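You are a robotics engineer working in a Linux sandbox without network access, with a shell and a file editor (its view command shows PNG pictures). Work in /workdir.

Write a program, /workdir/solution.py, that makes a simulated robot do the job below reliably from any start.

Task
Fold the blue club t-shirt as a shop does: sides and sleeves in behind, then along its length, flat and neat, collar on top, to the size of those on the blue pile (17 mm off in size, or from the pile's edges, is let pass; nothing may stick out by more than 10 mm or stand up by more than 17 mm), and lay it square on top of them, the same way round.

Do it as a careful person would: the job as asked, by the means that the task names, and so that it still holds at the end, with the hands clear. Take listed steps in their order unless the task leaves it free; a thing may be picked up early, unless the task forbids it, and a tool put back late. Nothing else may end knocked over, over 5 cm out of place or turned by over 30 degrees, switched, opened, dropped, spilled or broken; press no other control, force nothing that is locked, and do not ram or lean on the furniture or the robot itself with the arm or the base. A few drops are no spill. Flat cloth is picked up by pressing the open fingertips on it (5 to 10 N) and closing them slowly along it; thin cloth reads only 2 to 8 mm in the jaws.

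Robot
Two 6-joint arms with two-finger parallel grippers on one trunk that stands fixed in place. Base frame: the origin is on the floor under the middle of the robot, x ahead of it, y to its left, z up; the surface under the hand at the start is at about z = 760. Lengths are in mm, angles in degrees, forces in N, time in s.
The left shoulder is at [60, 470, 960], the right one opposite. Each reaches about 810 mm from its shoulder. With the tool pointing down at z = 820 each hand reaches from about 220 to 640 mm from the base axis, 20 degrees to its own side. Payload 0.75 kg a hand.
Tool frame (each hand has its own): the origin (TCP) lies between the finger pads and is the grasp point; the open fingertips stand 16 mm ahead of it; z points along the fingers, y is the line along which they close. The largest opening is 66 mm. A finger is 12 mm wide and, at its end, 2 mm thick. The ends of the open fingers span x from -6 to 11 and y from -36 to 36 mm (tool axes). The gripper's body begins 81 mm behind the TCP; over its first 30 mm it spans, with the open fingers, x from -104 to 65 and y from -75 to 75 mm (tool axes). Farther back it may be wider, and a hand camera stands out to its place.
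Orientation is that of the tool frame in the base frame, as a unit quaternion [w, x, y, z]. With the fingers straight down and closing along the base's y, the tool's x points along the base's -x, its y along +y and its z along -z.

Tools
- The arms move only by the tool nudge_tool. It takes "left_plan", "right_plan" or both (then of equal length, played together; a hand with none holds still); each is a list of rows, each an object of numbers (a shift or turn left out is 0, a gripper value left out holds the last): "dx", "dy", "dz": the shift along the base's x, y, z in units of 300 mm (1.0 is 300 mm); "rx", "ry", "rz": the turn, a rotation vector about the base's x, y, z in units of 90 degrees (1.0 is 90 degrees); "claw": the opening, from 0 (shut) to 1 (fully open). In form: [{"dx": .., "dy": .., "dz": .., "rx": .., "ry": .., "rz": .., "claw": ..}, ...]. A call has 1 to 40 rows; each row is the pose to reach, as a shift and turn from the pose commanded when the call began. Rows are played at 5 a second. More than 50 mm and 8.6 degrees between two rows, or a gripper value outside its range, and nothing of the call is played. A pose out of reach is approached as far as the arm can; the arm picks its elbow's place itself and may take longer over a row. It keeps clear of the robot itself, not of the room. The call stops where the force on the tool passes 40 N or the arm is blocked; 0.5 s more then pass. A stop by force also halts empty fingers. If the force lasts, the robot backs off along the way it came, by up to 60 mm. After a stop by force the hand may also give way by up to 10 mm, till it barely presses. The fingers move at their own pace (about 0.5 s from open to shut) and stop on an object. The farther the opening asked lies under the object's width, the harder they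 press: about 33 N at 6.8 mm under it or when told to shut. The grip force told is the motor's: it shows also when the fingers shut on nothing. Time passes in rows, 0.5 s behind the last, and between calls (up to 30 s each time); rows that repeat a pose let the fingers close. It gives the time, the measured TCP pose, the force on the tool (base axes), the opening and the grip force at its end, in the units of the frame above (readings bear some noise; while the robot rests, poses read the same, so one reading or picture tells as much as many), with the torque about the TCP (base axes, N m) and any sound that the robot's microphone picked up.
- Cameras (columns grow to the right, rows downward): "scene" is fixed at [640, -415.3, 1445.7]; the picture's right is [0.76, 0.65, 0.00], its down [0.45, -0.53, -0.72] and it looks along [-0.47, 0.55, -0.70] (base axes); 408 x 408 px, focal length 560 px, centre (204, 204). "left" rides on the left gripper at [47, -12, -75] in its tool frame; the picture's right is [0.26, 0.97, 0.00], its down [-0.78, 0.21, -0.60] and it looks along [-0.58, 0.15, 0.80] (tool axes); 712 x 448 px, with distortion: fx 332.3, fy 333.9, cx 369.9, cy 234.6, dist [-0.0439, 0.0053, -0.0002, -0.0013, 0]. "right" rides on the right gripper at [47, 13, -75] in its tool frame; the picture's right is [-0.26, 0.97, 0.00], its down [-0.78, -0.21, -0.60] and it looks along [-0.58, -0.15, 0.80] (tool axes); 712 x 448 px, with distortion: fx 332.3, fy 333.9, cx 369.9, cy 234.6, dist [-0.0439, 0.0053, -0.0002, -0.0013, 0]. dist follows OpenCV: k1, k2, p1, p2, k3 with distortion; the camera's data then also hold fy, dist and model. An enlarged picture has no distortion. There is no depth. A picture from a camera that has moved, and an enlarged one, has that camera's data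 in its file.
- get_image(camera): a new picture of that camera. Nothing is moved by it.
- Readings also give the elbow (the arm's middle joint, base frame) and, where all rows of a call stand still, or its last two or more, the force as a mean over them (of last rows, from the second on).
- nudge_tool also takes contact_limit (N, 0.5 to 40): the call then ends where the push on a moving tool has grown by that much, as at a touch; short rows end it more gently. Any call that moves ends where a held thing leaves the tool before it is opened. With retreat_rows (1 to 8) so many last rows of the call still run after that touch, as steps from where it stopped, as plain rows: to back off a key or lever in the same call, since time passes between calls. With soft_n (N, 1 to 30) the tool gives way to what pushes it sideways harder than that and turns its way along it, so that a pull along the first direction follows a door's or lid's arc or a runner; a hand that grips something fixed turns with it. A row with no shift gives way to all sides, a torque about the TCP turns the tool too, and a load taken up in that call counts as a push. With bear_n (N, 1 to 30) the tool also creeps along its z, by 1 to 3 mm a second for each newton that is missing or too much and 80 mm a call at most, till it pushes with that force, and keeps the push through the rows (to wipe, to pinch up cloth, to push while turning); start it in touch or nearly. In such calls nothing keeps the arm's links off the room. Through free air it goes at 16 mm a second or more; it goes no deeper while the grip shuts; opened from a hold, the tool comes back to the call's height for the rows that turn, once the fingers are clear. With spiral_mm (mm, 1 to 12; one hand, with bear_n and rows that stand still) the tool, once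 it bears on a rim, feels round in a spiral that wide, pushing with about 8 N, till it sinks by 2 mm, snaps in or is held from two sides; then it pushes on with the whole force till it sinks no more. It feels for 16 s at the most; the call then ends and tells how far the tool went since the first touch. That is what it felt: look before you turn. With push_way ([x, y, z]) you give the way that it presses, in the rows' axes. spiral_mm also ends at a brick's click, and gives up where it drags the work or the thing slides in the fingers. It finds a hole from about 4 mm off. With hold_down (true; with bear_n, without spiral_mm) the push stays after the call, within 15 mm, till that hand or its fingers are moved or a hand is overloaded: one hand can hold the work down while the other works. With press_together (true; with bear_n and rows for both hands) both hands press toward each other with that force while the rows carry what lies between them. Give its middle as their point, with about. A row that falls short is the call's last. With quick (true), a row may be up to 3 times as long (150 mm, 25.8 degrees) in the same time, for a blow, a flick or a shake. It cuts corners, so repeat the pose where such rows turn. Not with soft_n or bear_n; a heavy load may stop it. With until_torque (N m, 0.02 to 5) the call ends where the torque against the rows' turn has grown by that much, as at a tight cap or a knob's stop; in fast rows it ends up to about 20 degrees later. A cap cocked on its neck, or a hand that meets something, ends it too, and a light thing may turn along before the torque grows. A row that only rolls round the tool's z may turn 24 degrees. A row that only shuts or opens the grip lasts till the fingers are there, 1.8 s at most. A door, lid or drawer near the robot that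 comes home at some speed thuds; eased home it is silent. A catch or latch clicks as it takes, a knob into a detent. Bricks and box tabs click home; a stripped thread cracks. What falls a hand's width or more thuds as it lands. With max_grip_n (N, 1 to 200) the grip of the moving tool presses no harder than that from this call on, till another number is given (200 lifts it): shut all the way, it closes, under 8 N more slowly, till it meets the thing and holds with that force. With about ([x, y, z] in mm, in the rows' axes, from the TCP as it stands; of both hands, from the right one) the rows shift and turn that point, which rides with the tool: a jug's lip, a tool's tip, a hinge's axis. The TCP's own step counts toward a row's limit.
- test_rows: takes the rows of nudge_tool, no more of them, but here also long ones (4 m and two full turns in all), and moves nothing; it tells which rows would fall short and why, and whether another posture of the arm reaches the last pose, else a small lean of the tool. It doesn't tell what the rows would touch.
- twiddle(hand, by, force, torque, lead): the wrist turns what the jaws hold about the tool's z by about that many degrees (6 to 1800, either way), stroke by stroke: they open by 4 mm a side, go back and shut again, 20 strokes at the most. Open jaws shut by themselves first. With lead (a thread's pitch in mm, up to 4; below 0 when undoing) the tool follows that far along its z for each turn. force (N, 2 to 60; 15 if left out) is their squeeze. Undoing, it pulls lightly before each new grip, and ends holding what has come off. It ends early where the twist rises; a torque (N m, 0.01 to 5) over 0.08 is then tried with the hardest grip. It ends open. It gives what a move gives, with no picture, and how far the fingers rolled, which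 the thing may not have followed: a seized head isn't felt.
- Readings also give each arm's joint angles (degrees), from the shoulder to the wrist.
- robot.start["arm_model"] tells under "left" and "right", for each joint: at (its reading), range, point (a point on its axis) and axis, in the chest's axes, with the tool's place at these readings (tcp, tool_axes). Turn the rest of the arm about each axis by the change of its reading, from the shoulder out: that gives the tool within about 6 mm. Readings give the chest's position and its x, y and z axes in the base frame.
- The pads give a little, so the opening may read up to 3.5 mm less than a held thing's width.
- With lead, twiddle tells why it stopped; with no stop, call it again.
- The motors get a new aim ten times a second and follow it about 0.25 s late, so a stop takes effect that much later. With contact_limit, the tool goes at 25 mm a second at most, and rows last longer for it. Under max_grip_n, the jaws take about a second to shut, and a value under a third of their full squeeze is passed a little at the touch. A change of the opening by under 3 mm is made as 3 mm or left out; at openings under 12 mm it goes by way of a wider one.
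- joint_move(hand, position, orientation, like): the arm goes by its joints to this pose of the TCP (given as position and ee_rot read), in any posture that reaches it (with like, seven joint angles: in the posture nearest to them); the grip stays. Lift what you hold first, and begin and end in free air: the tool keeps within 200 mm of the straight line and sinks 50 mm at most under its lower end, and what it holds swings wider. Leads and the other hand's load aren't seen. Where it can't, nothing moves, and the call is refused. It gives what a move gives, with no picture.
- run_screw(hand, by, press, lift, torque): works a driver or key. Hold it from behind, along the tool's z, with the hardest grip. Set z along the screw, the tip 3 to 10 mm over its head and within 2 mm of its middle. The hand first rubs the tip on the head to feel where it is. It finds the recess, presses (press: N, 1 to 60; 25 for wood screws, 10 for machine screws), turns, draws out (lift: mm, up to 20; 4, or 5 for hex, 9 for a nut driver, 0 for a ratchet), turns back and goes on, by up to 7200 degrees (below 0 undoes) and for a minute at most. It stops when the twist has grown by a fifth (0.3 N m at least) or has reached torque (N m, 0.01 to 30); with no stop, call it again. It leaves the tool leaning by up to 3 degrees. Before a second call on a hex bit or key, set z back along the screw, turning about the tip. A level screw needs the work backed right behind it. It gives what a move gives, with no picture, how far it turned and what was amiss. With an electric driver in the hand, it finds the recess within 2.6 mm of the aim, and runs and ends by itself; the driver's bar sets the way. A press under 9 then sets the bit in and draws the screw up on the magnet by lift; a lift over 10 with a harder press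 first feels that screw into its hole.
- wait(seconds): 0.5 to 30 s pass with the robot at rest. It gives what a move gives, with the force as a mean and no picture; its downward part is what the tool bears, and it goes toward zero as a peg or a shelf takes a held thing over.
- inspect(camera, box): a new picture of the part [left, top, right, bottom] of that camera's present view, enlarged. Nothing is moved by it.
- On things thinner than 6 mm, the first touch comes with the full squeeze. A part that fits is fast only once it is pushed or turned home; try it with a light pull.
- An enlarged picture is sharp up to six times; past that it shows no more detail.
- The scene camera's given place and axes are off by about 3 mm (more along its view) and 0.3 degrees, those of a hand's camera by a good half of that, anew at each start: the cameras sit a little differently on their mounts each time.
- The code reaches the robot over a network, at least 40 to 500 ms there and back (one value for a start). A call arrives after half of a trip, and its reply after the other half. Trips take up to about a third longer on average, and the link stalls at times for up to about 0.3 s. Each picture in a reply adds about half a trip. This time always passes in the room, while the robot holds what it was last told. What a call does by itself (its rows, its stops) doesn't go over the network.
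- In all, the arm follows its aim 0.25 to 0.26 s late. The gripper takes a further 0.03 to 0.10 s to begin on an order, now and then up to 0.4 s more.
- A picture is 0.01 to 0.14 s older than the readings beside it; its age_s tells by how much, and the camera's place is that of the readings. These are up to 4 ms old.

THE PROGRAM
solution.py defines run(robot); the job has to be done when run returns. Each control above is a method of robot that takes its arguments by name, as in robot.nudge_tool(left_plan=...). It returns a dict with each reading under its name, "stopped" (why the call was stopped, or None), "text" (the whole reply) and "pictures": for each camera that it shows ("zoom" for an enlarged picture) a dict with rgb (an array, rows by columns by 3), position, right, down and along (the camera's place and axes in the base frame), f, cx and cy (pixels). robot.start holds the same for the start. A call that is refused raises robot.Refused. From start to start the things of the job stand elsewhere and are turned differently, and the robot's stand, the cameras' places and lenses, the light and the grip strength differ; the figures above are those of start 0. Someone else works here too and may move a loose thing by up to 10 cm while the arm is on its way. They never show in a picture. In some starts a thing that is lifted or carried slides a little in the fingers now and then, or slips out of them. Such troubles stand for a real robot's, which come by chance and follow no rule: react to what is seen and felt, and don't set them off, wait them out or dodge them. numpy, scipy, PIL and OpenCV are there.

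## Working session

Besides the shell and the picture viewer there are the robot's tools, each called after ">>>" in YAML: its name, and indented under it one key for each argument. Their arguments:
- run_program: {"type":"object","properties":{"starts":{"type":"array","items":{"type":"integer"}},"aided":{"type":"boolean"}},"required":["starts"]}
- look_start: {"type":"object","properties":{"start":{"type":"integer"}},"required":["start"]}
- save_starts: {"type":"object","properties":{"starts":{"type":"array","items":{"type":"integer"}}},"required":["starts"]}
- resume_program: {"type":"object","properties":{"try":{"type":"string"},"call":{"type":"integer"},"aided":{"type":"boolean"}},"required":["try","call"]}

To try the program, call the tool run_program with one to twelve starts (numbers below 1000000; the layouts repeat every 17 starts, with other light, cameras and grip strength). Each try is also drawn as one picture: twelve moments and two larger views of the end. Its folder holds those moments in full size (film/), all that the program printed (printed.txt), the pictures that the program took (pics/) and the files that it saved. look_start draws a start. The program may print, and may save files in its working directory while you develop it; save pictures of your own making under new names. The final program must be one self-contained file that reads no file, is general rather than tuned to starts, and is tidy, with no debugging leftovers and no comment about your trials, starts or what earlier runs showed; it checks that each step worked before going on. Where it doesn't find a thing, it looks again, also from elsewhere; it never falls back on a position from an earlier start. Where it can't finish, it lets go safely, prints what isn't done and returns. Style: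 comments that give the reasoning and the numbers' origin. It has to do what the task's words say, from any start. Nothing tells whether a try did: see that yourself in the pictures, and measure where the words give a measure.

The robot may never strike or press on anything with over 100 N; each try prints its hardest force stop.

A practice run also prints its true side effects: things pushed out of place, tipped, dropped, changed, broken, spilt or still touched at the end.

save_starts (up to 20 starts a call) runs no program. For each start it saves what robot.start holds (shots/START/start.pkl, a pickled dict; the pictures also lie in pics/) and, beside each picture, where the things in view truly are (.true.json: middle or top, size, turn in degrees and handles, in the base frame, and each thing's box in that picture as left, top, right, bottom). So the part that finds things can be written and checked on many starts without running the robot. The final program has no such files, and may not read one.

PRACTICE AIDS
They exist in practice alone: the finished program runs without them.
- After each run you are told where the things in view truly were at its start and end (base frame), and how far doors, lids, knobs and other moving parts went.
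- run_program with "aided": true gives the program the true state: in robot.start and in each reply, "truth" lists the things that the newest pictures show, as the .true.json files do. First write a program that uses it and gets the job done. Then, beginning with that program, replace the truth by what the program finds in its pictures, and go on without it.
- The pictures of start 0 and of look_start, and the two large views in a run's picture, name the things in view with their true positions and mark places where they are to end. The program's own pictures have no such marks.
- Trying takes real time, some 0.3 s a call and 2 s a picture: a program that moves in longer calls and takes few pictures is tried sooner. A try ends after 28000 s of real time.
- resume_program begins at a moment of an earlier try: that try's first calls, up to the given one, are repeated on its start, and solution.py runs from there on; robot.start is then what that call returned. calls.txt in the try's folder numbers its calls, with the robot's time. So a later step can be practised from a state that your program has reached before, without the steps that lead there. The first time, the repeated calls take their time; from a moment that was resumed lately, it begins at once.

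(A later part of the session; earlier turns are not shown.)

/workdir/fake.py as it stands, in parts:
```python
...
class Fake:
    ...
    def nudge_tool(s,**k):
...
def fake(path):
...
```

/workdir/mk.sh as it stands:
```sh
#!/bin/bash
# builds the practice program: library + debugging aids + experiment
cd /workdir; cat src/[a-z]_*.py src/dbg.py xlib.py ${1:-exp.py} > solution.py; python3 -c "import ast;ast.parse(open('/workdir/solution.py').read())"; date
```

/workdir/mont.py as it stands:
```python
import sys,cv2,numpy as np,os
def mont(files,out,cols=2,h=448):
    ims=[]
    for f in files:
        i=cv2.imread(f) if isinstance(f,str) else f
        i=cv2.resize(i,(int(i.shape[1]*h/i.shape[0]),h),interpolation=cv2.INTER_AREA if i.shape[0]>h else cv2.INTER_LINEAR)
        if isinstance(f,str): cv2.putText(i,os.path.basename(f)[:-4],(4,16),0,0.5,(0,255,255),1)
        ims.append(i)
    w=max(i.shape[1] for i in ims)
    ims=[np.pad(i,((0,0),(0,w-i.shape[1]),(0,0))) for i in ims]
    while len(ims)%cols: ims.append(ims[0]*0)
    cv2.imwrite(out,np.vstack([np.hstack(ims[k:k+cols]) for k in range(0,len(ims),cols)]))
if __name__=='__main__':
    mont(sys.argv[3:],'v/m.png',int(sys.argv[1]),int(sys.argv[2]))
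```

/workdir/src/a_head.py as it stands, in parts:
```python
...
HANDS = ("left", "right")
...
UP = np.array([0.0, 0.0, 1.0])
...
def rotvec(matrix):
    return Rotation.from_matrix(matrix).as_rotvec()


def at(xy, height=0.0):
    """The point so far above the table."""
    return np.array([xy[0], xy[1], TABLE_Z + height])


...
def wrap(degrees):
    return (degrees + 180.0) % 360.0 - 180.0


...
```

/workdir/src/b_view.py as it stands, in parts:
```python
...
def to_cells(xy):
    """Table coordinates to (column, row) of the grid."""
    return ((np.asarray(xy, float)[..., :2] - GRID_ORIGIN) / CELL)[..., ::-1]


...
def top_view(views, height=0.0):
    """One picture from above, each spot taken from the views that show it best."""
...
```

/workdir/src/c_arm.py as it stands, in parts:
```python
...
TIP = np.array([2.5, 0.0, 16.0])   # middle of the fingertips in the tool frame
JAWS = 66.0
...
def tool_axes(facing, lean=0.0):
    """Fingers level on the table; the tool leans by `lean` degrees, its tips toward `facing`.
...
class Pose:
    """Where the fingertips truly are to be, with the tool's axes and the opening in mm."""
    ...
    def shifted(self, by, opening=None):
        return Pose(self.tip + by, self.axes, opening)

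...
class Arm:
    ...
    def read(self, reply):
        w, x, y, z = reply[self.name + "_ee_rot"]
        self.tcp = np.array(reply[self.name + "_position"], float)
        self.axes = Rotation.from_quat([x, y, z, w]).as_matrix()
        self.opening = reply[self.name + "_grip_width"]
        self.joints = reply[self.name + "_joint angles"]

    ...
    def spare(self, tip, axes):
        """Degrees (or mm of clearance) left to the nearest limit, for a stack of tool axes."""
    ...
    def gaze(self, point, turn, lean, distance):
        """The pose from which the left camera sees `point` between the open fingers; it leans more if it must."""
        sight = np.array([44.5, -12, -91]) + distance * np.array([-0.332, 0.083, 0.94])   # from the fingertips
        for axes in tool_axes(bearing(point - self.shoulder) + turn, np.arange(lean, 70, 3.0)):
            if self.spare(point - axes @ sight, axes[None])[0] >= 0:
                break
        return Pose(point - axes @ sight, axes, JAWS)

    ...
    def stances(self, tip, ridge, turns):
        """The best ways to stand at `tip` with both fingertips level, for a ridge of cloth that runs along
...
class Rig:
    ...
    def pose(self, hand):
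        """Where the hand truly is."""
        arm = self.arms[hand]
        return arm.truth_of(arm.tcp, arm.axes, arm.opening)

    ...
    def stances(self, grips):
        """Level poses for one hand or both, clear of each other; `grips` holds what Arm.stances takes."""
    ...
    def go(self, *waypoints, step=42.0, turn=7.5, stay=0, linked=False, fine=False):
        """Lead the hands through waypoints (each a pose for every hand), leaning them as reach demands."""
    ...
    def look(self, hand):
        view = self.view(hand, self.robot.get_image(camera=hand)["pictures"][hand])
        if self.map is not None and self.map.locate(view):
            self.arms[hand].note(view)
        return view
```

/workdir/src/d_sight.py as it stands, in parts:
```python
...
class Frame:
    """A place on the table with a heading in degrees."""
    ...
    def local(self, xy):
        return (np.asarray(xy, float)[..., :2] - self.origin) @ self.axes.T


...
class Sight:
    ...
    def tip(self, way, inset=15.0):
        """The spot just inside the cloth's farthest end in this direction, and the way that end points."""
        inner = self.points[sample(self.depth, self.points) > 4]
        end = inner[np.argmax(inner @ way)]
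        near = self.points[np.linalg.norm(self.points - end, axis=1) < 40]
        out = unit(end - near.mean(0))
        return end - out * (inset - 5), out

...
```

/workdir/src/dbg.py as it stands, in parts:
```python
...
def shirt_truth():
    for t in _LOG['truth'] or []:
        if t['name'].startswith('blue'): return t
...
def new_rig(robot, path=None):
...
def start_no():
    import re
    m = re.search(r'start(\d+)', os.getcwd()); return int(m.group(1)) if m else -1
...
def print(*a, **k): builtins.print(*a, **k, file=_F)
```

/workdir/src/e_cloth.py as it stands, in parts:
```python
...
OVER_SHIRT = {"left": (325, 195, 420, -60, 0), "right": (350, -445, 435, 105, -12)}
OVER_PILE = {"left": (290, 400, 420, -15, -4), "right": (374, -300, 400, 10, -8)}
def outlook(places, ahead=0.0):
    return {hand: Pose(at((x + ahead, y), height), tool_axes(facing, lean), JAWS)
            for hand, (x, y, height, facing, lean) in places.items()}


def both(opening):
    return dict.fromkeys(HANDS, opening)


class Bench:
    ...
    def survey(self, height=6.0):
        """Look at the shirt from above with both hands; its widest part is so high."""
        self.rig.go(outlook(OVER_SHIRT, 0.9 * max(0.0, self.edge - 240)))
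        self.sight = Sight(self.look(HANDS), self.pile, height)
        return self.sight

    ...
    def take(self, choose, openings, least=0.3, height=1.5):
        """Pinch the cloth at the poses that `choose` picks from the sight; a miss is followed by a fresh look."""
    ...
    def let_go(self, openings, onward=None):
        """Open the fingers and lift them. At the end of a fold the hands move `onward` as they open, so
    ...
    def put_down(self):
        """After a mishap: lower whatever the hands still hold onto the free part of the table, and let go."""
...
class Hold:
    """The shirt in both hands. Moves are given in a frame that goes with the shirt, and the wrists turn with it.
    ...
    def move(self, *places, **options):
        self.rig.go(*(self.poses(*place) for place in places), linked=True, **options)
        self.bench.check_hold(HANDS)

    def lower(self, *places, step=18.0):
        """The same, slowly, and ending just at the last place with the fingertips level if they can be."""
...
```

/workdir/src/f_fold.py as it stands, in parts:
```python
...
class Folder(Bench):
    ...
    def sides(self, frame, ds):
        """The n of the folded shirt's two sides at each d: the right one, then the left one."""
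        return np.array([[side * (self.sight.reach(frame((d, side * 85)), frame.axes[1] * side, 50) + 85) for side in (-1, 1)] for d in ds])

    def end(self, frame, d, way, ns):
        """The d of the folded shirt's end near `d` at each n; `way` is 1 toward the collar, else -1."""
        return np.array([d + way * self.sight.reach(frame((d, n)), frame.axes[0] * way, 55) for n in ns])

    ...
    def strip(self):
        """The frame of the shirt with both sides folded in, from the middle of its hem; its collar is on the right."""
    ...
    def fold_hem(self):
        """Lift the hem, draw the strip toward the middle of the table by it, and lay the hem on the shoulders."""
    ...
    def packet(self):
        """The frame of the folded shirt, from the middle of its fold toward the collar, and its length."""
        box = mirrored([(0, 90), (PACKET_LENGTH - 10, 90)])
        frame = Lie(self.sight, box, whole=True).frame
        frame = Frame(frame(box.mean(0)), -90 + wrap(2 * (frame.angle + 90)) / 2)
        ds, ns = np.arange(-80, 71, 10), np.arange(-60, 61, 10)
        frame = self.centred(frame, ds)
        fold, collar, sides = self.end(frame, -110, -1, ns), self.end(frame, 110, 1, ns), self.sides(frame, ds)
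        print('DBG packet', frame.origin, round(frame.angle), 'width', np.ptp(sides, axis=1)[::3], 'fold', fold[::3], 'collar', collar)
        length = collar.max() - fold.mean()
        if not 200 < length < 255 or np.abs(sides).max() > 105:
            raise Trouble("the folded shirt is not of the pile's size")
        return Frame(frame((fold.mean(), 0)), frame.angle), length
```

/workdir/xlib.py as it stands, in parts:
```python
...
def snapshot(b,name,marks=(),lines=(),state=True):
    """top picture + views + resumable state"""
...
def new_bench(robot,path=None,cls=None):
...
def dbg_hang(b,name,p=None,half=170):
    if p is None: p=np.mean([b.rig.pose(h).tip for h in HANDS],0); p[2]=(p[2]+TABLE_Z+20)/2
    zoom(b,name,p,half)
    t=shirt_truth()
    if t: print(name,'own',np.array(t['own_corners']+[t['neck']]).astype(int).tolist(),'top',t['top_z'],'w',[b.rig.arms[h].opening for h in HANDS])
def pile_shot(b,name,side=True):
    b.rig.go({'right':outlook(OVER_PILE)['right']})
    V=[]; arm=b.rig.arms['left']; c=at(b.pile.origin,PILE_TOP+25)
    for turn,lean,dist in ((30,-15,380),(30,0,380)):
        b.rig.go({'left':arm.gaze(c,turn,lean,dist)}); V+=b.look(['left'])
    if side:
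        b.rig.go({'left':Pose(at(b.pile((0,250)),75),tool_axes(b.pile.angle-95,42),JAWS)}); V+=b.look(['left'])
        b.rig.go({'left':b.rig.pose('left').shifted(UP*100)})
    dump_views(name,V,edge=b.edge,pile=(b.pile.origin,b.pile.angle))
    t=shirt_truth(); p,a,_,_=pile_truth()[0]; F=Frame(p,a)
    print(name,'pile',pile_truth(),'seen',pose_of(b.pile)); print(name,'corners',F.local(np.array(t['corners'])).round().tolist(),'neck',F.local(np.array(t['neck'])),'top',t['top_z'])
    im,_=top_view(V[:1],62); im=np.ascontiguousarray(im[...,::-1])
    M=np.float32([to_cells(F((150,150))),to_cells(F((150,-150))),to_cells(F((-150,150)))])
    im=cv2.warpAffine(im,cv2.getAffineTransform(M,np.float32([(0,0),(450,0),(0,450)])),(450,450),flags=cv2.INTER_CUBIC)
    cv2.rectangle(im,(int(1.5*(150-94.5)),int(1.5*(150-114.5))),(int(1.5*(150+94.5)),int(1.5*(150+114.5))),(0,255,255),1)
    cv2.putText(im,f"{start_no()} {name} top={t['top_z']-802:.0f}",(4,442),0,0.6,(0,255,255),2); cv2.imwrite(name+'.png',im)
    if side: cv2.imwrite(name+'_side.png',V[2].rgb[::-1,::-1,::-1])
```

```bash
cd /workdir && cat fake.py t12.py off.py
```

```text
# offline: a perfect robot, to check paths
exec(open('off.py').read())
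exec(open('src/dbg.py').read().split('import builtins')[0]); exec(open('xlib.py').read())
class Fake:
    Refused=Exception
        d=pickle.load(open(path,'rb')); s.st={'clock':0,'text':'','stopped':None}
        for h in HANDS:
            a=d['arms'][h]; s.put(h,a['tcp'],a['axes'],66)
        s.start=dict(s.st); s.rows=0
    def put(s,h,p,ax,w):
        x,y,z,q=Rotation.from_matrix(ax).as_quat(); s.st.update({h+'_position':np.round(p,1).tolist(),h+'_ee_rot':[q,x,y,z],h+'_grip_width':w,h+'_joint angles':[0]*7,h+'_ft_force':0})
    def nudge_tool(s,**k):
        worst={}; T={}
        for h in HANDS:
            if h+'_plan' in k:
                a=B.rig.arms[h]; T[h]=[]
                for r in k[h+'_plan']:
                    p=a.aim.tip+300*np.array([r['dx'],r['dy'],r['dz']]); ax=rot(np.array([r['rx'],r['ry'],r['rz']])*np.pi/2)@a.aim.axes
                    T[h].append((p+ax@TIP,ax)); worst[h]=min(worst.get(h,99),round(float(a.spare(p+ax@TIP,ax[None])[0]),1))
                w=r.get('claw'); s.put(h,p,ax,s.st[h+'_grip_width'] if w is None else max(w*66,3))
        g=min(gaps(l[0],l[1][None],r[0],r[1][None])[0,0] for l,r in zip(T['left'],T['right'])) if len(T)==2 else 999
        n=len(next(iter(T.values()))); s.st['clock']+=0.2*n+0.7
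        s.st['text']='spare %s gap %d '%(worst,g)+' '.join('%s f%d l%d'%(h[0],Pose(*T[h][-1]).facing(),np.degrees(np.arccos(min(1,-T[h][-1][1][2,2])))) for h in T)
        return dict(s.st)
def fake(path):
    global B,PLAY,dbg_hang,snapshot,dump_views
    PLAY=PLAY*0; dump_views=dbg_hang=snapshot=lambda *a,**k:None
    B=b=new_bench(Fake(path),path,Mover)
    for a in b.rig.arms.values(): a.sightings=[]; a.offset=a.rest=np.zeros(6); a.strain=np.zeros(3); a.aim=Pose(a.tcp,a.axes)
    b.rig.look=lambda h:b.sight.views[0]; b.squeeze=3; Sight.agrees=lambda *a:True
    b.survey=lambda *a:b.rig.go(outlook(OVER_SHIRT,0.9*max(0.0,b.edge-240)))
    b.hem_bite=34; b.inset=20; b.bite=46; b.gap=20; b.gather=60; b.cuff=8; b.sweep=25; b.look=lambda h:[]
    return b
exec(open('fake.py').read())
b=fake(f'runs/031_start12/packet.pkl'); b.look=lambda h:[]
b.push(180,90,-16); b.push(270,200,10)
for f in ('3/b2_diag','15/b2_diag','5/b0_open','0/b3_turn','13/b2_turn','9/b2_turn'):
    b=fake(f'runs/031_start{f}.pkl'); r=b.far_side(); print(f, r and ({h:p.tip for h,p in r[1].items()}), corners(_LOG['truth']).tolist())
# offline helpers
import pickle,sys,glob,time,os
exec(''.join(open(f).read() for f in sorted(glob.glob('src/[a-z]_*.py'))))
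from mont import mont
np.set_printoptions(precision=1,suppress=True,linewidth=170)
def load(path):
    vs,truth,extra=pickle.load(open(path,'rb')); out=[]
    for d in vs: v=View.__new__(View); v.__dict__.update(d); out.append(v)
    return out,truth,extra
def firsts():
    d={}
    for f in sorted(glob.glob('runs/02[01]_start*/first.views')): d[int(f.split('start')[1].split('/')[0])]=f
    return dict(sorted(d.items()))
def show(im,box=(200,800,-600,650),marks=(),lines=(),label=''):
    im=np.ascontiguousarray(im[...,::-1]) if im.ndim==3 else cv2.cvtColor(np.uint8(im*255 if im.dtype!=np.uint8 else im),cv2.COLOR_GRAY2BGR)
    cols=[(0,255,0),(0,255,255),(255,0,255),(255,255,0),(255,255,255)]
    for k,l in enumerate(lines): cv2.polylines(im,[np.int32(np.round(to_cells(np.array(l))))],True,cols[(k+1)%5],1)
    for k,p in enumerate(marks): cv2.circle(im,tuple(np.int32(np.round(to_cells(p)))),3,cols[k%5],-1)
    (c0,r0),(c1,r1)=np.int32(to_cells(np.array([[box[0],box[2]],[box[1],box[3]]])))
    im=np.ascontiguousarray(im[r0:r1,c0:c1][::-1,::-1]); cv2.putText(im,label,(4,14),0,0.5,(0,255,255),1); return im
class Plot:
    """points are (d, n): d up, n to the right"""
    def __init__(s,d=(-30,450),n=(-270,270),k=2):
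        s.d,s.n,s.k=d,n,k; s.im=np.full((int((d[1]-d[0])*k),int((n[1]-n[0])*k),3),255,np.uint8); s.c=0
        for v in range(-600,601,20):
            cv2.line(s.im,s.p((v,n[0])),s.p((v,n[1])),(225,225,225) if v%100 else (160,160,160)); cv2.line(s.im,s.p((d[0],v)),s.p((d[1],v)),(225,225,225) if v%100 else (160,160,160))
            if v%100==0: cv2.putText(s.im,str(v),s.p((v,n[0])),0,0.4,(0,0,0)); cv2.putText(s.im,str(v),s.p((d[0]+2,v)),0,0.4,(0,0,0))
    def p(s,q): return (int((q[1]-s.n[0])*s.k),int((s.d[1]-q[0])*s.k))
    def line(s,P,col=None,w=1):
        if col is None: s.c+=1; col=[(255,0,0),(0,160,0),(0,0,255),(200,0,200),(0,160,200),(200,160,0),(90,90,90)][s.c%7]
        cv2.polylines(s.im,[np.int32([s.p(q) for q in P])],True,col,w,cv2.LINE_AA)
    def dots(s,P,col=(120,120,120)):
        for q in P: cv2.circle(s.im,s.p(q),1,col,-1)
def rim(mask): return from_cells(max(cv2.findContours(mask.astype(np.uint8),cv2.RETR_EXTERNAL,cv2.CHAIN_APPROX_NONE)[0],key=len)[:,0])
def corners(T):
    t=[t for t in T if t['name'].startswith('blue')][0]; return np.array(t['own_corners']+[t['neck']])[:,:2]
```

```bash
cd /workdir && cp exp.py old/032/exp.py; cat > exp.py <<'E'
RESUME={5:'/workdir/runs/032_start5/strip.pkl'}
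def shots(b,name):
    V=b.look(HANDS)
    cv2.imwrite('h_'+name+'.png',np.hstack([v.rgb[...,::-1] for v in V]))
def lay_b(b,target,top):
    packets=[]
    def choose():
        frame,length=b.packet(); packets.append((frame,length))
        ns=np.clip(b.sides(frame,length-np.array([70,60,50])).mean(0)+(21,-21),-68,68)
        ds=[b.end(frame,length-12,1,n+np.array([-6,0,6])).mean()-b.inset for n in ns]
        return b.stances({hand:(frame((d,n)),frame.angle+90) for hand,d,n in zip(HANDS,ds,ns)},wrap(target.angle+180-frame.angle)+35,90)
    b.take(choose,both(b.bite),1.0,-1.0)
    lying,length=packets[-1]; hold=Hold(b,lying); L=226
    n=hold.n+(-2,2); S=424-(length-hold.d)-b.bite/2+4; last=S-(424-L); hem=424-L-13
    print('DBG hold',hold.d,hold.n,length,S)
    laid=Frame(target((-L/2,0)),target.angle+180)
    middle=Frame((lying((40,0))+laid((-hem+25,0)))/2,lying.angle+wrap(laid.angle-lying.angle)/2)
    hold.move((lying,hold.d-5,n,45),(lying,hold.d*0.7,n,150),(lying,90,n,260),step=20)
    dbg_hang(b,'lift',half=220)
    hold.move((lying,40,n,S+top+12),step=20,stay=3)
    dbg_hang(b,'hang0',half=260); shots(b,'hang0')
    hold.move((middle,0,n,S+top+12),(laid,-hem+5,n,S+top+10),step=20,stay=4)
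    dbg_hang(b,'hang1',half=260); shots(b,'hang1')
    hold.move(*((laid,-hem+5+s,n,S+top+dz-s) for s,dz in ((30,8),(100,10),(200,14))),step=18)
    dbg_hang(b,'half',half=220); shots(b,'half')
    hold.lower(*((laid,-last*ahead,n,top+last*up+15) for ahead,up in ((0.05,0.9),(0.4,0.78),(0.72,0.5),(0.92,0.22),(1.0,0.03))))
    b.let_go(both(b.bite),target.axes[0])
def table_shot(b,name,F):
    b.rig.go({'right':outlook(OVER_PILE)['right']})
    arm=b.rig.arms['left']; b.rig.go({'left':arm.gaze(at(F.origin,25),30,-15,380)}); V=b.look(['left'])
    b.rig.go({'left':Pose(at(F((0,250)),60),tool_axes(F.angle-95,42),JAWS)}); V+=b.look(['left'])
    b.rig.go({'left':b.rig.pose('left').shifted(UP*100)})
    t=shirt_truth(); print(name,'corners',F.local(np.array(t['corners'])).round().tolist(),'own',F.local(np.array(t['own_corners'])).round().tolist(),'neck',F.local(np.array(t['neck'])),'top',t['top_z'])
    im,_=top_view(V[:1],20); im=np.ascontiguousarray(im[...,::-1])
    M=np.float32([to_cells(F((150,150))),to_cells(F((150,-150))),to_cells(F((-150,150)))])
    im=cv2.warpAffine(im,cv2.getAffineTransform(M,np.float32([(0,0),(450,0),(0,450)])),(450,450),flags=cv2.INTER_CUBIC)
    cv2.rectangle(im,(int(1.5*(150-94.5)),int(1.5*(150-114.5))),(int(1.5*(150+94.5)),int(1.5*(150+114.5))),(0,255,255),1)
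    cv2.imwrite(name+'.png',im); cv2.imwrite(name+'_side.png',V[1].rgb[::-1,::-1,::-1])
def run(robot):
    k=start_no()
    b=new_bench(robot,RESUME[k],Mover)
    b.hem_bite=34; b.gap=50; b.bite=42; b.inset=18; b.sweep=None; b.squeeze=200
    try:
        b.fold_hem(); snapshot(b,'packet')
        F=Frame((420,40),0)
        lay_b(b,F,0); table_shot(b,'stacked',F)
    except Trouble as e:
        print('TROUBLE',e); b.put_down(); b.survey(); snapshot(b,'trouble')
E
sed -i 's/if not 200 < length < 255 or/if not 200 < length < 275 or/' src/f_fold.py
cat > t20.py <<'E'
exec(open('fake.py').read()); exec(open('exp.py').read())
b=fake('runs/032_start5/packet.pkl'); shots=lambda *a:None
b.bite=42; b.inset=18; b.sweep=None
lay_b(b,Frame((420,40),0),0)
E
python3 t20.py; ./mk.sh; head -5 runs/032_start5/printed.txt; grep -n "" runs/032_start5/calls.txt | sed -n 74,80p | cut -c1-200
```

```text
DBG packet [372.6 -71.6] -90 width [195.  193.  194.5 196.  194.5 190. ] fold [-105.  -107.  -109.5 -109.5  -92.5] collar [127.  130.  123.  119.5 116.5 115.  116.5 116.5 119.  123.  131.5 133.  124. ]
   #96 t=3.7 real=0 n=15  l:[295.7, -172.5, 847.6] w=66.0 F=0 r:[443.1, -172.1, 851.0] w=66.0 F=0 spare {'left': 3.0, 'right': 3.1} gap 48 l f-30 l47 r f0 l0
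   #97 t=4.800000000000001 real=0 n=2  l:[295.7, -172.5, 797.6] w=42.0 F=0 r:[443.0, -172.2, 801.0] w=42.0 F=0 spare {'left': 3.0, 'right': 20.9} gap 49 l f-30 l47 r f0 l0
   #98 t=5.9 real=0 n=2  l:[295.7, -172.5, 791.6] w=42.0 F=0 r:[443.2, -172.0, 795.0] w=42.0 F=0 spare {'left': 2.8, 'right': 21.1} gap 50 l f-30 l47 r f0 l0
   #99 t=7.0 real=0 n=2  l:[295.6, -172.4, 771.8] w=42.0 F=0 r:[443.4, -171.9, 775.1] w=42.0 F=0 spare {'left': 0.2, 'right': 20.1} gap 51 l f-30 l47 r f0 l2
   #100 t=7.9 real=0 n=1 {'max_grip_n': 3} l:[295.6, -172.4, 771.8] w=3 F=0 r:[443.4, -171.9, 775.1] w=3 F=0 spare {'left': 0.2, 'right': 20.1} gap 52 l f-30 l47 r f0 l2
DBG pinch {'left': (array([-0.2,  0.3, -0.9]), 3, -30, 48), 'right': (array([-0.1, -0.1, -0.8]), 3, 0, 0)}
DBG hold [212.4 207.4] [-68.2  67.9] 239.73076923076923 [379.7 374.6]
   #101 t=12.0 real=0 n=17  l:[295.4, -52.6, 1034.4] w=3 F=0 r:[442.9, -57.2, 1036.0] w=3 F=0 spare {'left': 3.1, 'right': 0.5} gap 16 l f-31 l35 r f0 l11
   #102 t=14.9 real=0 n=11  l:[294.9, -0.2, 1165.2] w=3 F=0 r:[438.5, -12.8, 1160.2] w=3 F=0 spare {'left': 9.6, 'right': 0.6} gap 14 l f-34 l42 r f6 l37
   #103 t=19.2 real=0 n=18  l:[479.8, 113.0, 1163.8] w=3 F=0 r:[480.3, -39.3, 1155.9] w=3 F=0 spare {'left': 0.2, 'right': 0.5} gap 14 l f-118 l29 r f-97 l38
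   #104 t=23.3 real=0 n=17  l:[285.8, 115.2, 969.0] w=3 F=0 r:[287.6, -32.3, 964.6] w=3 F=0 spare {'left': 0.1, 'right': 0.0} gap 14 l f-117 l25 r f-75 l0
   #105 t=27.6 real=0 n=18  l:[488.5, 109.9, 796.6] w=3 F=0 r:[483.6, -37.7, 794.5] w=3 F=0 spare {'left': 7.5, 'right': 0.4} gap 14 l f-120 l8 r f-89 l19
DBG lowered {'left': (array([-0., -0., -0.]), 3, -120, 8), 'right': (array([-0., -0.,  0.]), 3, -90, 20)}
   #106 t=28.5 real=0 n=1  l:[488.5, 109.9, 796.6] w=42.0 F=0 r:[483.6, -37.7, 794.5] w=42.0 F=0 spare {'left': 7.5, 'right': 7.0} gap 14 l f-120 l8 r f-89 l20
   #107 t=29.8 real=0 n=3  l:[488.5, 109.9, 886.6] w=42.0 F=0 r:[483.6, -37.7, 884.5] w=42.0 F=0 spare {'left': 4.9, 'right': 4.9} gap 14 l f-120 l8 r f-89 l20
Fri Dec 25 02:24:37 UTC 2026
Traceback (most recent call last):
  File "solution.py", line 1652, in run
    b.see_pile(); home=pose_of(b.pile); b.bring_within_reach(b.sight.points[:,1].max()); b.survey(8.0); snapshot(b,'ready')
                                        ~~~~~~~~~~~~~~~~~~~~^^^^^^^^^^^^^^^^^^^^^^^^^^^
  File "solution.py", line 1456, in bring_within_reach
74:74 184.6 s nudge_tool
75:75 187.3 s nudge_tool
76:76 187.3 s get_image
77:77 188.1 s get_image
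78:78 195.0 s nudge_tool
79:79 195.1 s get_image
80:80 195.8 s get_image
```

>>> resume_program:
  try: "032_start5"
  call: 77
  aided: true

```text
start 5: the program crashed; ended at 255 s after 37 calls; force stops 1, the hardest at 40 N; side effects: none; picture: runs/033_start5/film.png
truly, at the start (base frame, mm): blue club t-shirt middle [409.0, 146.0, 782.0], its own corners (two of the hem, then the upper outer ends) [[457.0, 174.0, 763.0], [406.0, 140.0, 762.0], [371.0, 204.0, 761.0], [464.0, 36.0, 762.0]], the middle of its top edge [367.0, 107.0, 762.0], 22% lying open; folded club t-shirt middle [492.0, 453.0, 791.0], turned -86.0 degrees; folded club t-shirt middle [504.0, 459.0, 770.0], turned -89.0 degrees
truly, at the end (base frame, mm): blue club t-shirt middle [395.0, -51.0, 787.0], its own corners (two of the hem, then the upper outer ends) [[440.0, 60.0, 766.0], [475.0, -9.0, 781.0], [427.0, -62.0, 768.0], [405.0, -51.0, 784.0]], the middle of its top edge [388.0, -81.0, 817.0], 20% lying open
Traceback (most recent call last):
  File "solution.py", line 1680, in run
    lay_b(b,F,0); table_shot(b,'stacked',F)
    ~~~~~^^^^^^^
  File "solution.py", line 1656, in lay_b
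    hold.move((middle,0,n,S+top+12),(laid,-hem+5,n,S+top+10),step=20,stay=4)
    ~~~~~~~~~^^^^^^^^^^^^^^^^^^^^^^^^^^^^^^^^^^^^^^^^^^^^^^^^^^^^^^^^^^^^^^^
  File "solution.py", line 1076, in move
    self.rig.go(*(self.poses(*place) for place in places), linked=True, **options)
    ~~~~~~~~~~~^^^^^^^^^^^^^^^^^^^^^^^^^^^^^^^^^^^^^^^^^^^^^^^^^^^^^^^^^^^^^^^^^^^
  File "solution.py", line 644, in go
    self.play({hand: [row[hand] for row in rows + rows[-1:] * stay] for hand in last}, fine)
    ~~~~~~~~~^^^^^^^^^^^^^^^^^^^^^^^^^^^^^^^^^^^^^^^^^^^^^^^^^^^^^^^^^^^^^^^^^^^^^^^^^^^^^^^
  File "solution.py", line 603, in play
    raise Trouble("a move has failed: %s" % trouble)
<run_path>.Trouble: a move has failed: the left arm fell short

During handling of the above exception, another exception occurred:

Traceback (most recent call last):
  File "solution.py", line 1682, in run
    print('TROUBLE',e); b.put_down(); b.survey(); snapshot(b,'trouble')
                        ~~~~~~~~~~^^
  File "solution.py", line 1037, in put_down
    self.rig.go(*({hand: arms[hand].upright(np.r_[(tip + shift)[:2], z]) for hand, tip in tips.items()}
    ~~~~~~~~~~~^^^^^^^^^^^^^^^^^^^^^^^^^^^^^^^^^^^^^^^^^^^^^^^^^^^^^^^^^^^^^^^^^^^^^^^^^^^^^^^^^^^^^^^^
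  File "solution.py", line 644, in go
    self.play({hand: [row[hand] for row in rows + rows[-1:] * stay] for hand in last}, fine)
    ~~~~~~~~~^^^^^^^^^^^^^^^^^^^^^^^^^^^^^^^^^^^^^^^^^^^^^^^^^^^^^^^^^^^^^^^^^^^^^^^^^^^^^^^
  File "solution.py", line 603, in play
    raise Trouble("a move has failed: %s" % trouble)
<run_path>.Trouble: a move has failed: stopped in row 26 (right hand): the force on the tool passed its limit at 40 N (the readings are from after the stop); the commanded pose is now the measured one
```

```bash
cd /workdir; cut -c1-520 runs/033_start5/log.txt; d=runs/033_start5; python3 mont.py 3 448 $d/packet.png $d/z_lift.png $d/z_hang0.png; cp v/m.png v/a.png;  python3 mont.py 1 448 $d/h_hang0.png
```

```text
DBG strip [379.1   1.7] 273 widths [163.  178.  182.5 182.5 190.  193.  183. ] hem [-4.  -0.5 -2.   1.   2.5] collar [404.  412.5 414.5 415.  414.5 416.5 420.5 425.  434.  423.5 414.5]
   #78 t=195.0 real=4 n=17  l:[305.5, -8.9, 851.1] w=65.9 F=[-4.8, 11.8, -0.1] r:[447.7, -6.5, 845.6] w=65.9 F=[-10.8, -15.2, 0.2] 
   #81 t=199.1 real=5 n=2  l:[307.5, -8.3, 803.7] w=42.1 F=[-5.1, 11.6, 2.3] r:[449.3, -5.6, 799.1] w=42.1 F=[-10.6, -14.2, 1.3] 
   #82 t=200.6 real=4 n=2  l:[309.8, -13.6, 797.1] w=33.2 F=[-5.5, 12.0, 1.7] r:[448.5, -2.1, 798.9] w=32.9 F=[-3.6, -6.1, 1.6] 
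   #83 t=201.6 real=3 n=2  l:[310.3, -14.0, 780.1] w=32.9 F=[-5.4, 13.5, 4.3] r:[448.2, -2.7, 781.0] w=32.9 F=[-10.3, -16.0, 2.9] 
   #84 t=202.6 real=5 n=1 {'max_grip_n': 200} l:[310.8, -15.0, 779.8] w=2.7 F=[-4.9, 11.7, 5.4] r:[448.7, -3.0, 781.2] w=3.0 F=[-4.6, -6.9, 4.4] 
DBG pinch {'left': (array([ 2.6, -2.6,  5.6]), 2.7, -177, 16), 'right': (array([-0.6, -1.2,  4. ]), 3.0, 3, 8)}
DBG hem hold [12.7 14.6] [-65.  69.] laid [367.9 229.3] 272.82087844004343 top 418.0967741935484
   #85 t=205.9 real=18 n=13  l:[299.6, 131.1, 971.3] w=2.7 F=[4.2, -10.1, 0.3] r:[432.2, 138.0, 953.6] w=3.0 F=[-9.6, -17.9, -1.1] 
   #86 t=209.0 real=16 n=11  l:[314.8, -48.9, 883.1] w=2.7 F=[-8.4, 19.0, -0.9] r:[455.9, -42.1, 882.9] w=3.0 F=[-11.9, -13.4, -2.3] 
DBG slid [  3. -12.] 3.127184
   #89 t=213.2 real=17 n=7  l:[297.8, -108.4, 798.8] w=2.7 F=[-3.9, 20.7, 2.9] r:[443.4, -109.3, 792.9] w=3.0 F=[4.3, 5.8, 1.1] left hand out of reach, approached as far as the arm can: row 7 (row 7: the arm would meet the robot's body; short by 7.0 mm and 4.0 degrees) [76.7, 64.8, 0.0, 37.5, -31.2, 71.5, -101.8] [44.8, 45.3, 0.0, 71.8, -4.7, 61.8, 40.7]
   #90 t=214.2 real=7 n=2  l:[299.2, -114.4, 798.3] w=2.7 F=[-4.3, 20.1, 3.5] r:[444.9, -108.2, 795.1] w=3.0 F=[-2.7, -1.7, 1.0] 
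DBG lowered {'left': (array([1.6, 0.9, 2.4]), 2.7, 173, 32), 'right': (array([-2.8, -3. , -2.3]), 3.0, 3, 0)}
   #91 t=215.2 real=7 n=1  l:[299.3, -115.5, 798.6] w=33.5 F=[-4.0, 20.8, 3.4] r:[445.7, -108.1, 795.2] w=34.0 F=[-5.6, -4.5, 1.1] 
   #92 t=216.4 real=6 n=3  l:[300.1, -118.4, 883.8] w=33.5 F=[-0.6, 1.3, -4.7] r:[446.4, -111.5, 882.0] w=34.0 F=[-0.3, -0.5, -5.7] 
   #93 t=220.7 real=6 n=17  l:[332.6, 189.7, 1206.5] w=63.7 F=[-0.6, 1.2, -6.6] r:[358.5, -441.5, 1224.1] w=65.9 F=[0.3, 1.4, -4.0] 
packet truth [[350.0, -140.0, 785.0], [417.0, -135.0, 778.0], [351.0, -83.0, 777.0], [355.0, -136.0, 769.0], [376.0, -193.0, 762.0]] top 803.0 open 0.3
state packet after call 95
DBG packet [373.6 -70.2] -89 width [190.  188.5 191.5 191.5 190.  187.5] fold [-107.  -111.5 -106.5 -110.  -103. ] collar [129.  133.  129.5 125.5 123.5 124.  124.  124.5 127.  130.  132.5 134.5 126. ]
   #96 t=228.3 real=5 n=16  l:[293.5, -170.8, 844.5] w=63.7 F=[-1.6, 15.7, 3.6] r:[442.7, -170.5, 851.2] w=65.9 F=[-7.8, -6.3, 1.1] 
   #99 t=231.4 real=5 n=2  l:[296.2, -172.0, 796.1] w=41.6 F=[-3.9, 16.7, 4.2] r:[448.4, -167.1, 803.0] w=42.1 F=[1.7, 1.6, 3.7] 
   #100 t=232.4 real=5 n=2  l:[296.7, -173.9, 792.2] w=41.6 F=[-3.6, 15.8, 4.7] r:[446.5, -168.5, 794.4] w=42.1 F=[-1.7, -0.7, 2.1] 
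   #101 t=233.4 real=6 n=2  l:[296.8, -174.2, 783.8] w=41.9 F=[-1.4, 17.3, 7.0] r:[447.2, -168.1, 779.0] w=41.6 F=[-10.8, -8.2, 10.5] left hand out of reach, approached as far as the arm can: row 2 (row 2: the arm would meet the robot's body; short by 7.0 mm and 0.0 degrees) [81.1, 68.4, 0.0, 45.5, -65.5, 47.8, 87.8] [39.5, 41.2, 0.0, 82.9, -4.7, 56.1, 38.1]
   #102 t=234.6 real=11 n=1 {'max_grip_n': 200} l:[296.3, -175.4, 783.5] w=3.0 F=[-2.1, 14.9, 5.9] r:[447.1, -164.2, 779.0] w=2.2 F=[-4.0, -3.3, 7.7] 
DBG pinch {'left': (array([ 1.3, -1.1,  9.1]), 3.0, -29, 48), 'right': (array([-0.1,  2.8,  3.6]), 2.2, 1, 0)}
DBG hold [215.4 207.5] [-66.7  67.9] 242.96153846153845 [379.5 371.6]
   #103 t=238.8 real=27 n=17  l:[302.3, -57.6, 1030.7] w=3.0 F=[5.2, -16.4, 2.1] r:[446.0, -47.3, 1032.0] w=1.9 F=[-12.4, -14.7, -6.8] 
lift own [[379, 101, 766], [396, 115, 779], [383, 4, 920], [351, -50, 959], [377, -77, 1010]] top 1032.0 w [3.0, 1.9]
   #106 t=241.9 real=16 n=11  l:[301.4, -7.0, 1166.3] w=3.0 F=[-0.7, 0.5, -5.7] r:[441.5, 0.8, 1155.4] w=1.9 F=[-2.6, -3.6, -4.6] 
hang0 own [[321, 68, 764], [414, 48, 767], [473, 65, 1040], [363, 1, 1072], [379, -25, 1146]] top 1169.0 w [3.0, 1.9]
   #111 t=247.1 real=23 n=19  l:[435.8, 87.8, 1152.4] w=3.0 F=[-3.1, 1.6, -0.6] r:[480.2, -28.4, 1149.8] w=1.6 F=[-11.1, -12.9, -9.6] left hand out of reach, approached as far as the arm can: row 13 (row 13: the arm is stretched; short by 18.0 mm and 7.0 degrees) [45.2, 38.9, 0.0, 12.9, 0.9, 109.1, -53.5] [48.5, 34.8, 0.0, 28.6, -6.5, 79.1, 123.0]
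TROUBLE a move has failed: the left arm fell short
DBG close 3.907610121124378 [369.8 -25.7 795. ] [ 416.2 -134.3  795. ]
DBG close 3.9076101211244065 [369.8 -25.7 795. ] [ 416.2 -134.3  795. ]
   #112 t=253.1 real=39 n=29  l:[364.1, -14.8, 983.7] w=3.0 F=[-2.2, 3.9, -4.2] r:[416.9, -127.0, 986.9] w=1.6 F=[-2.3, -3.1, -3.4] stops so far: 1, the hardest at 40 N | stopped in row 26 (right hand): the force on the tool passed its limit at 40 N (the readings are from after the stop); the commanded pose is now the measured one
   #113 t=254.1 real=6 n=1  l:[364.1, -15.6, 985.6] w=40.0 F=[-3.1, 5.4, -4.8] r:[417.4, -127.2, 987.8] w=39.7 F=[-2.8, -3.4, -4.5] stops so far: 1, the hardest at 40 N
   #114 t=255.3 real=6 n=3  l:[365.7, -18.4, 1076.1] w=40.0 F=[-4.1, 7.1, -3.8] r:[420.1, -123.6, 1084.7] w=39.7 F=[-9.8, -9.4, -7.1] stops so far: 1, the hardest at 40 N
```

View /workdir/v/a.png

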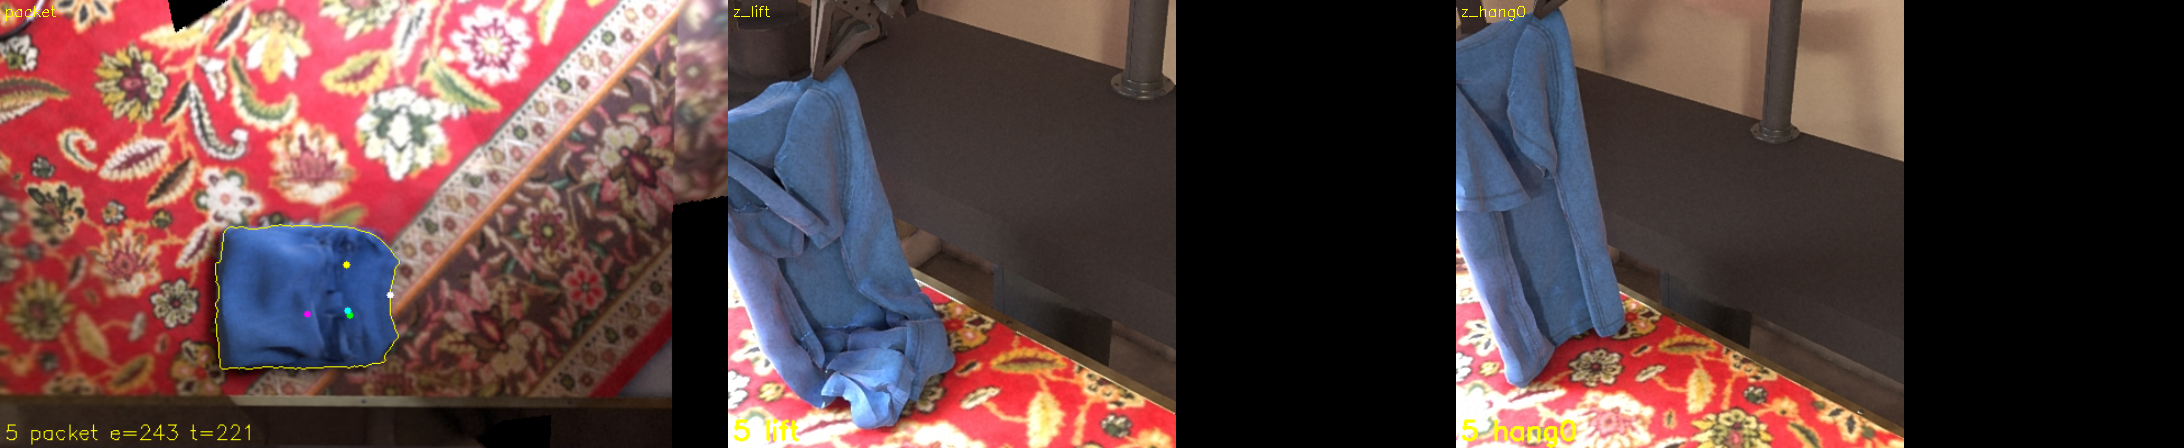

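View /workdir/v/m.png

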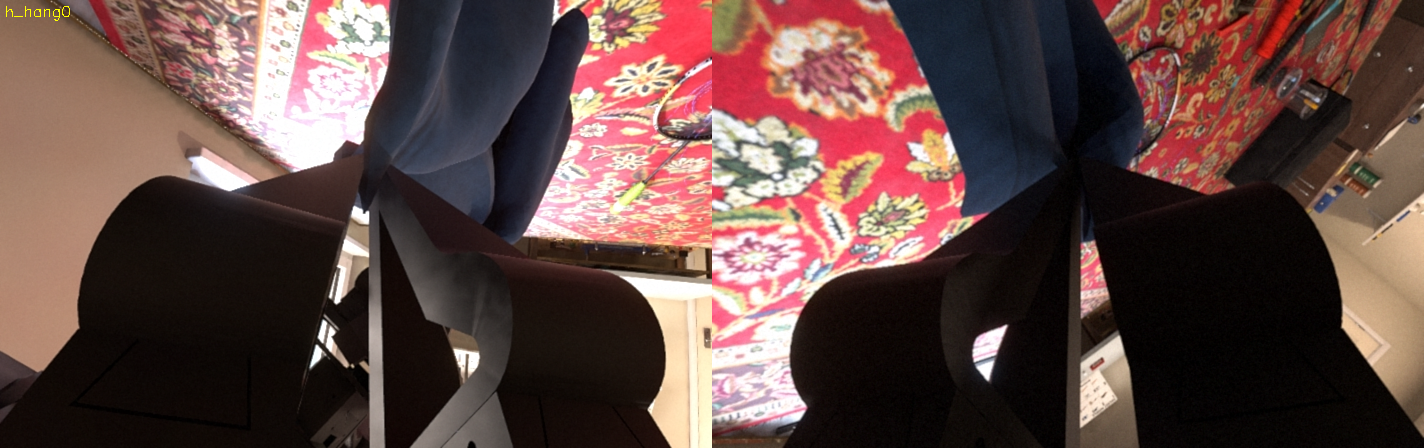

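```bash
cd /workdir && cat runs/03*/log.txt runs/02[5-9]*/log.txt | grep "out of reach, app" | sed 's/.* n=\([0-9]*\) .*\(left\|right\) hand out of reach, approached as far as the arm can:/\1 \2/' | cut -c1-170 | sed 's/\[.*//' | sort -k2,2 | head -70; sed -n 108,114p runs/033_start5/calls.txt | cut -c1-600
```

```text
10 left row 10 (row 10: the arm would meet the robot's body; short by 10.0 mm and 8.0 degrees) 
10 left row 10 (row 10: the arm would meet the robot's body; short by 8.0 mm and 7.0 degrees) 
10 left row 9 (row 9: the arm would meet the robot's body; short by 3.0 mm and 2.0 degrees) 
10 left row 9 (row 9: the arm would meet the robot's body; short by 6.0 mm and 5.0 degrees) 
10 left row 9 (row 9: the arm would meet the robot's body; short by 8.0 mm and 7.0 degrees) 
11 left row 10 (row 10: the arm would meet the robot's body; short by 4.0 mm and 3.0 degrees) 
11 left row 10 (row 10: the arm would meet the robot's body; short by 5.0 mm and 4.0 degrees) 
11 left row 10 (row 10: the arm would meet the robot's body; short by 5.0 mm and 5.0 degrees) 
11 left row 10 (row 10: the arm would meet the robot's body; short by 7.0 mm and 6.0 degrees) 
11 left row 10 (row 10: the arm would meet the robot's body; short by 8.0 mm and 6.0 degrees) 
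11 left row 10 (row 10: the arm would meet the robot's body; short by 9.0 mm and 8.0 degrees) 
15 left row 1 (row 1: the arm can't take that pose from this posture; short by 48.0 mm and 1.0 degrees)
15 left row 15 (row 15: joint 5 at its end (1 is at the shoulder); short by 4.0 mm and 1.0 degrees) 
19 left row 13 (row 13: the arm is stretched; short by 18.0 mm and 7.0 degrees) 
2 left row 1 (row 1: the arm would meet the robot's body; short by 10.0 mm and 1.0 degrees) 
2 left row 1 (row 1: the arm would meet the robot's body; short by 11.0 mm and 0.0 degrees) 
2 left row 1 (row 1: the arm would meet the robot's body; short by 17.0 mm and 1.0 degrees) 
2 left row 1 (row 1: the arm would meet the robot's body; short by 4.0 mm and 1.0 degrees) 
2 left row 1 (row 1: the arm would meet the robot's body; short by 5.0 mm and 1.0 degrees) 
2 left row 1 (row 1: the arm would meet the robot's body; short by 6.0 mm and 0.0 degrees) 
2 left row 1 (row 1: the arm would meet the robot's body; short by 6.0 mm and 1.0 degrees) 
2 left row 1 (row 1: the arm would meet the robot's body; short by 7.0 mm and 1.0 degrees) 
2 left row 1 (row 1: the arm would meet the robot's body; short by 8.0 mm and 0.0 degrees) 
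2 left row 1 (row 1: the arm would meet the robot's body; short by 8.0 mm and 1.0 degrees) 
2 left row 1 (row 1: the arm would meet the robot's body; short by 8.0 mm and 1.0 degrees) 
2 left row 1 (row 1: the arm would meet the robot's body; short by 8.0 mm and 1.0 degrees) 
2 left row 2 (row 2: joint 2 at its end (1 is at the shoulder); short by 9.0 mm and 0.0 degrees)
2 left row 2 (row 2: joint 2 at its end (1 is at the shoulder); short by 9.0 mm and 0.0 degrees) 
2 left row 2 (row 2: the arm would meet the robot's body; short by 10.0 mm and 1.0 degrees) 
2 left row 2 (row 2: the arm would meet the robot's body; short by 3.0 mm and 0.0 degrees) 
2 left row 2 (row 2: the arm would meet the robot's body; short by 4.0 mm and 0.0 degrees) 
2 left row 2 (row 2: the arm would meet the robot's body; short by 4.0 mm and 1.0 degrees) 
2 left row 2 (row 2: the arm would meet the robot's body; short by 7.0 mm and 0.0 degrees) 
2 left row 2 (row 2: the arm would meet the robot's body; short by 8.0 mm and 1.0 degrees) 
2 left row 2 (row 2: the arm would meet the robot's body; short by 8.0 mm and 1.0 degrees) 
2 left row 2 (row 2: the arm would meet the robot's body; short by 9.0 mm and 1.0 degrees) 
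20 left row 20 (row 20: the arm would meet the robot's body; short by 8.0 mm and 6.0 degrees)
21 left row 5 (row 5: the arm would meet the other arm; short by 14.0 mm and 8.0 degrees) 
25 left row 3 (row 3: joint 5 at its end (1 is at the shoulder); short by 4.0 mm and 8.0 degrees) 
3 left row 1 (row 1: the arm would meet the other arm; short by 22.0 mm and 1.0 degrees)
3 left row 2 (row 2: the arm would meet the other arm; short by 11.0 mm and 0.0 degrees)
36 left row 1 (row 1: joint 6 at its end (1 is at the shoulder); short by 25.0 mm and 1.0 degrees)
37 left row 1 (row 1: joint 6 at its end (1 is at the shoulder); short by 34.0 mm and 1.0 degrees)
37 left row 1 (row 1: the arm can't take that pose from this posture; short by 42.0 mm and 0.0 degrees)
39 left row 10 (row 10: the arm can't take that pose from this posture; short by 30.0 mm and 0.0 degrees)
39 left row 2 (row 2: the arm can't take that pose from this posture; short by 18.0 mm and 0.0 degrees)
4 left row 1 (row 1: the arm would meet the other arm; short by 18.0 mm and 1.0 degrees) | the right wrist leant on something, up to 14 N
40 left row 4 (row 4: joint 6 at its end (1 is at the shoulder); short by 38.0 mm and 1.0 degrees)
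5 left row 1 (row 1: the arm would meet the robot's body; short by 5.0 mm and 1.0 degrees) 
5 left row 1 (row 1: the arm would meet the robot's body; short by 5.0 mm and 2.0 degrees) 
5 left row 1 (row 1: the arm would meet the robot's body; short by 8.0 mm and 0.0 degrees) 
6 left row 2 (row 2: joint 2 at its end (1 is at the shoulder); short by 12.0 mm and 0.0 degrees)
6 left row 2 (row 2: joint 2 at its end (1 is at the shoulder); short by 12.0 mm and 8.0 degrees) 
7 left row 7 (row 7: the arm would meet the robot's body; short by 7.0 mm and 4.0 degrees) 
9 left row 8 (row 8: the arm would meet the robot's body; short by 12.0 mm and 10.0 degrees) 
9 left row 9 (row 9: the arm would meet the robot's body; short by 12.0 mm and 9.0 degrees) 
9 left row 9 (row 9: the arm would meet the robot's body; short by 8.0 mm and 6.0 degrees) 
17 right row 15 (row 15: the arm would meet the other arm; short by 26.0 mm and 6.0 degrees)
17 right row 16 (row 16: the arm would meet the other arm; short by 19.0 mm and 4.0 degrees) | the right wrist leant on something, up to 9 N
17 right row 16 (row 16: the arm would meet the other arm; short by 20.0 mm and 4.0 degrees) | the right wrist leant on something, up to 10 N
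17 right row 16 (row 16: the arm would meet the other arm; short by 25.0 mm and 6.0 degrees)
18 right row 16 (row 16: the arm would meet the other arm; short by 11.0 mm and 2.0 degrees)
18 right row 17 (row 17: the arm would meet the other arm; short by
18 right row 18 (row 18: joint 5 at its end (1 is at the shoulder); short by 13.0 mm and 3.0 degrees) 
18 right row 18 (row 18: joint 5 at its end (1 is at the shoulder); short by 23.0 mm and 5.0 degrees) 
33 right row 13 (row 13: the arm is stretched; short by 6.0 mm and 2.0 degrees) 
4 right row 3 (row 3: joint 5 at its end (1 is at the shoulder); short by 13.0 mm and 2.0 degrees) | stops so far: 1, the hardest at 50 N 
4 right row 4 (row 4: joint 5 at its end (1 is at the shoulder); short by 12.0 mm and 2.0 degrees) | stops so far: 1, the hardest at 40 N 
4 right row 4 (row 4: joint 5 at its end (1 is at the shoulder); short by 12.0 mm and 2.0 degrees) | stops so far: 1, the hardest at 41 N 
5 right row 1 (row 1: joint 5 at its end (1 is at the shoulder); short by 11.0 mm and 2.0 degrees) 
108 242.1 s inspect
109 242.2 s get_image
110 243.1 s get_image
111 247.1 s nudge_tool
112 253.1 s nudge_tool
113 254.1 s nudge_tool
114 255.3 s nudge_tool
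```

```bash
cd /workdir && cat > t_body.py <<'E'
def run(robot):
    rig=new_rig(robot); R=robot
    arm=rig.arms['left']
    def rows_of(poses):
        s=arm.aim; out=[]
        for p in poses:
            tcp=p.tip-p.axes@TIP
            v=np.r_[(tcp-s.tip)/300,rotvec(p.axes@s.axes.T)/(np.pi/2)]
            out.append(dict(zip(("dx","dy","dz","rx","ry","rz"),map(float,v))))
        return out
    rig.go({'right':outlook(OVER_SHIRT)['right']}); rig.go({'right':Pose(at((400,-600),400),tool_axes(0),66)})
    res=[]
    for flip in (0,1):
        rig.go({'left':Pose(at((400,0),200),tool_axes(-40 if not flip else -180),66)})
        for y in (-20,-100,-160):
          for h in (0,40):
            for facing in (-10,-30,-50,-70):
                for lean in (0,16,32,48):
                    ax=tool_axes(facing,lean) if not flip else tool_axes(facing-140+(facing+10)*-2+0,-lean)
                    P=[Pose(at((x,y),h),ax) for x in np.arange(360,180,-6.0)]
                    sp=[arm.spare(p.tip,ax[None])[0] for p in P]
                    ok=[i for i in range(len(P)) if sp[i]>-1]
                    if len(ok)<3: continue
                    P=P[ok[0]:]
                    try: r=R.test_rows(left_plan=rows_of(P))
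                    except R.Refused as e: print('refused',e); continue
                    print(flip,y,h,facing,lean,'x0',P[0].tip[0],'lastok',360-6*ok[-1],r['text'][:420].replace('\n',' '))
                    res.append(([(p.tip,p.axes) for p in P],r['text']))
    pickle.dump(res,open('body.pkl','wb'))
    # what is the aim after a row that fell short?
    rig.go({'left':Pose(at((450,300),200),tool_axes(0),66),'right':Pose(at((400,-400),200),tool_axes(0),66)})
    r=R.nudge_tool(left_plan=[dict(dx=0.1*(i+1)) for i in range(15)],right_plan=[dict(dy=0.02*(i+1)) for i in range(15)]); print(r['text'])
    r=R.nudge_tool(left_plan=[dict(dx=-0.1)],right_plan=[dict(dy=0.05)]); print(r['text'])
    r=R.nudge_tool(left_plan=[dict(dx=-0.1)],right_plan=[dict(dy=0.05)]); print(r['text'])
E
./mk.sh t_body.py
```

```text
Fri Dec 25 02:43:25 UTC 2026
```

>>> run_program:
  starts: [5]
  aided: true

```text
start 5: the program ran to its end; ended at 33 s after 108 calls; force stops 0; side effects: none; picture: runs/034_start5/film.png
truly, at the start (base frame, mm): blue club t-shirt middle [409.0, 146.0, 782.0], its own corners (two of the hem, then the upper outer ends) [[457.0, 174.0, 763.0], [406.0, 140.0, 762.0], [371.0, 204.0, 761.0], [464.0, 36.0, 762.0]], the middle of its top edge [367.0, 107.0, 762.0], 22% lying open; folded club t-shirt middle [492.0, 453.0, 791.0], turned -86.0 degrees; folded club t-shirt middle [504.0, 459.0, 770.0], turned -89.0 degrees
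truly, at the end (base frame, mm): blue club t-shirt middle [409.0, 146.0, 782.0], its own corners (two of the hem, then the upper outer ends) [[457.0, 174.0, 763.0], [406.0, 140.0, 762.0], [371.0, 204.0, 761.0], [464.0, 36.0, 762.0]], the middle of its top edge [367.0, 107.0, 762.0], 22% lying open; folded club t-shirt middle [492.0, 453.0, 791.0], turned -86.0 degrees; folded club t-shirt middle [504.0, 459.0, 770.0], turned -89.0 degrees; string hook middle [753.0, 603.0, 765.0], turned 96.0 degrees; stringing awl middle [746.0, 667.0, 766.0], turned 70.0 degrees
```

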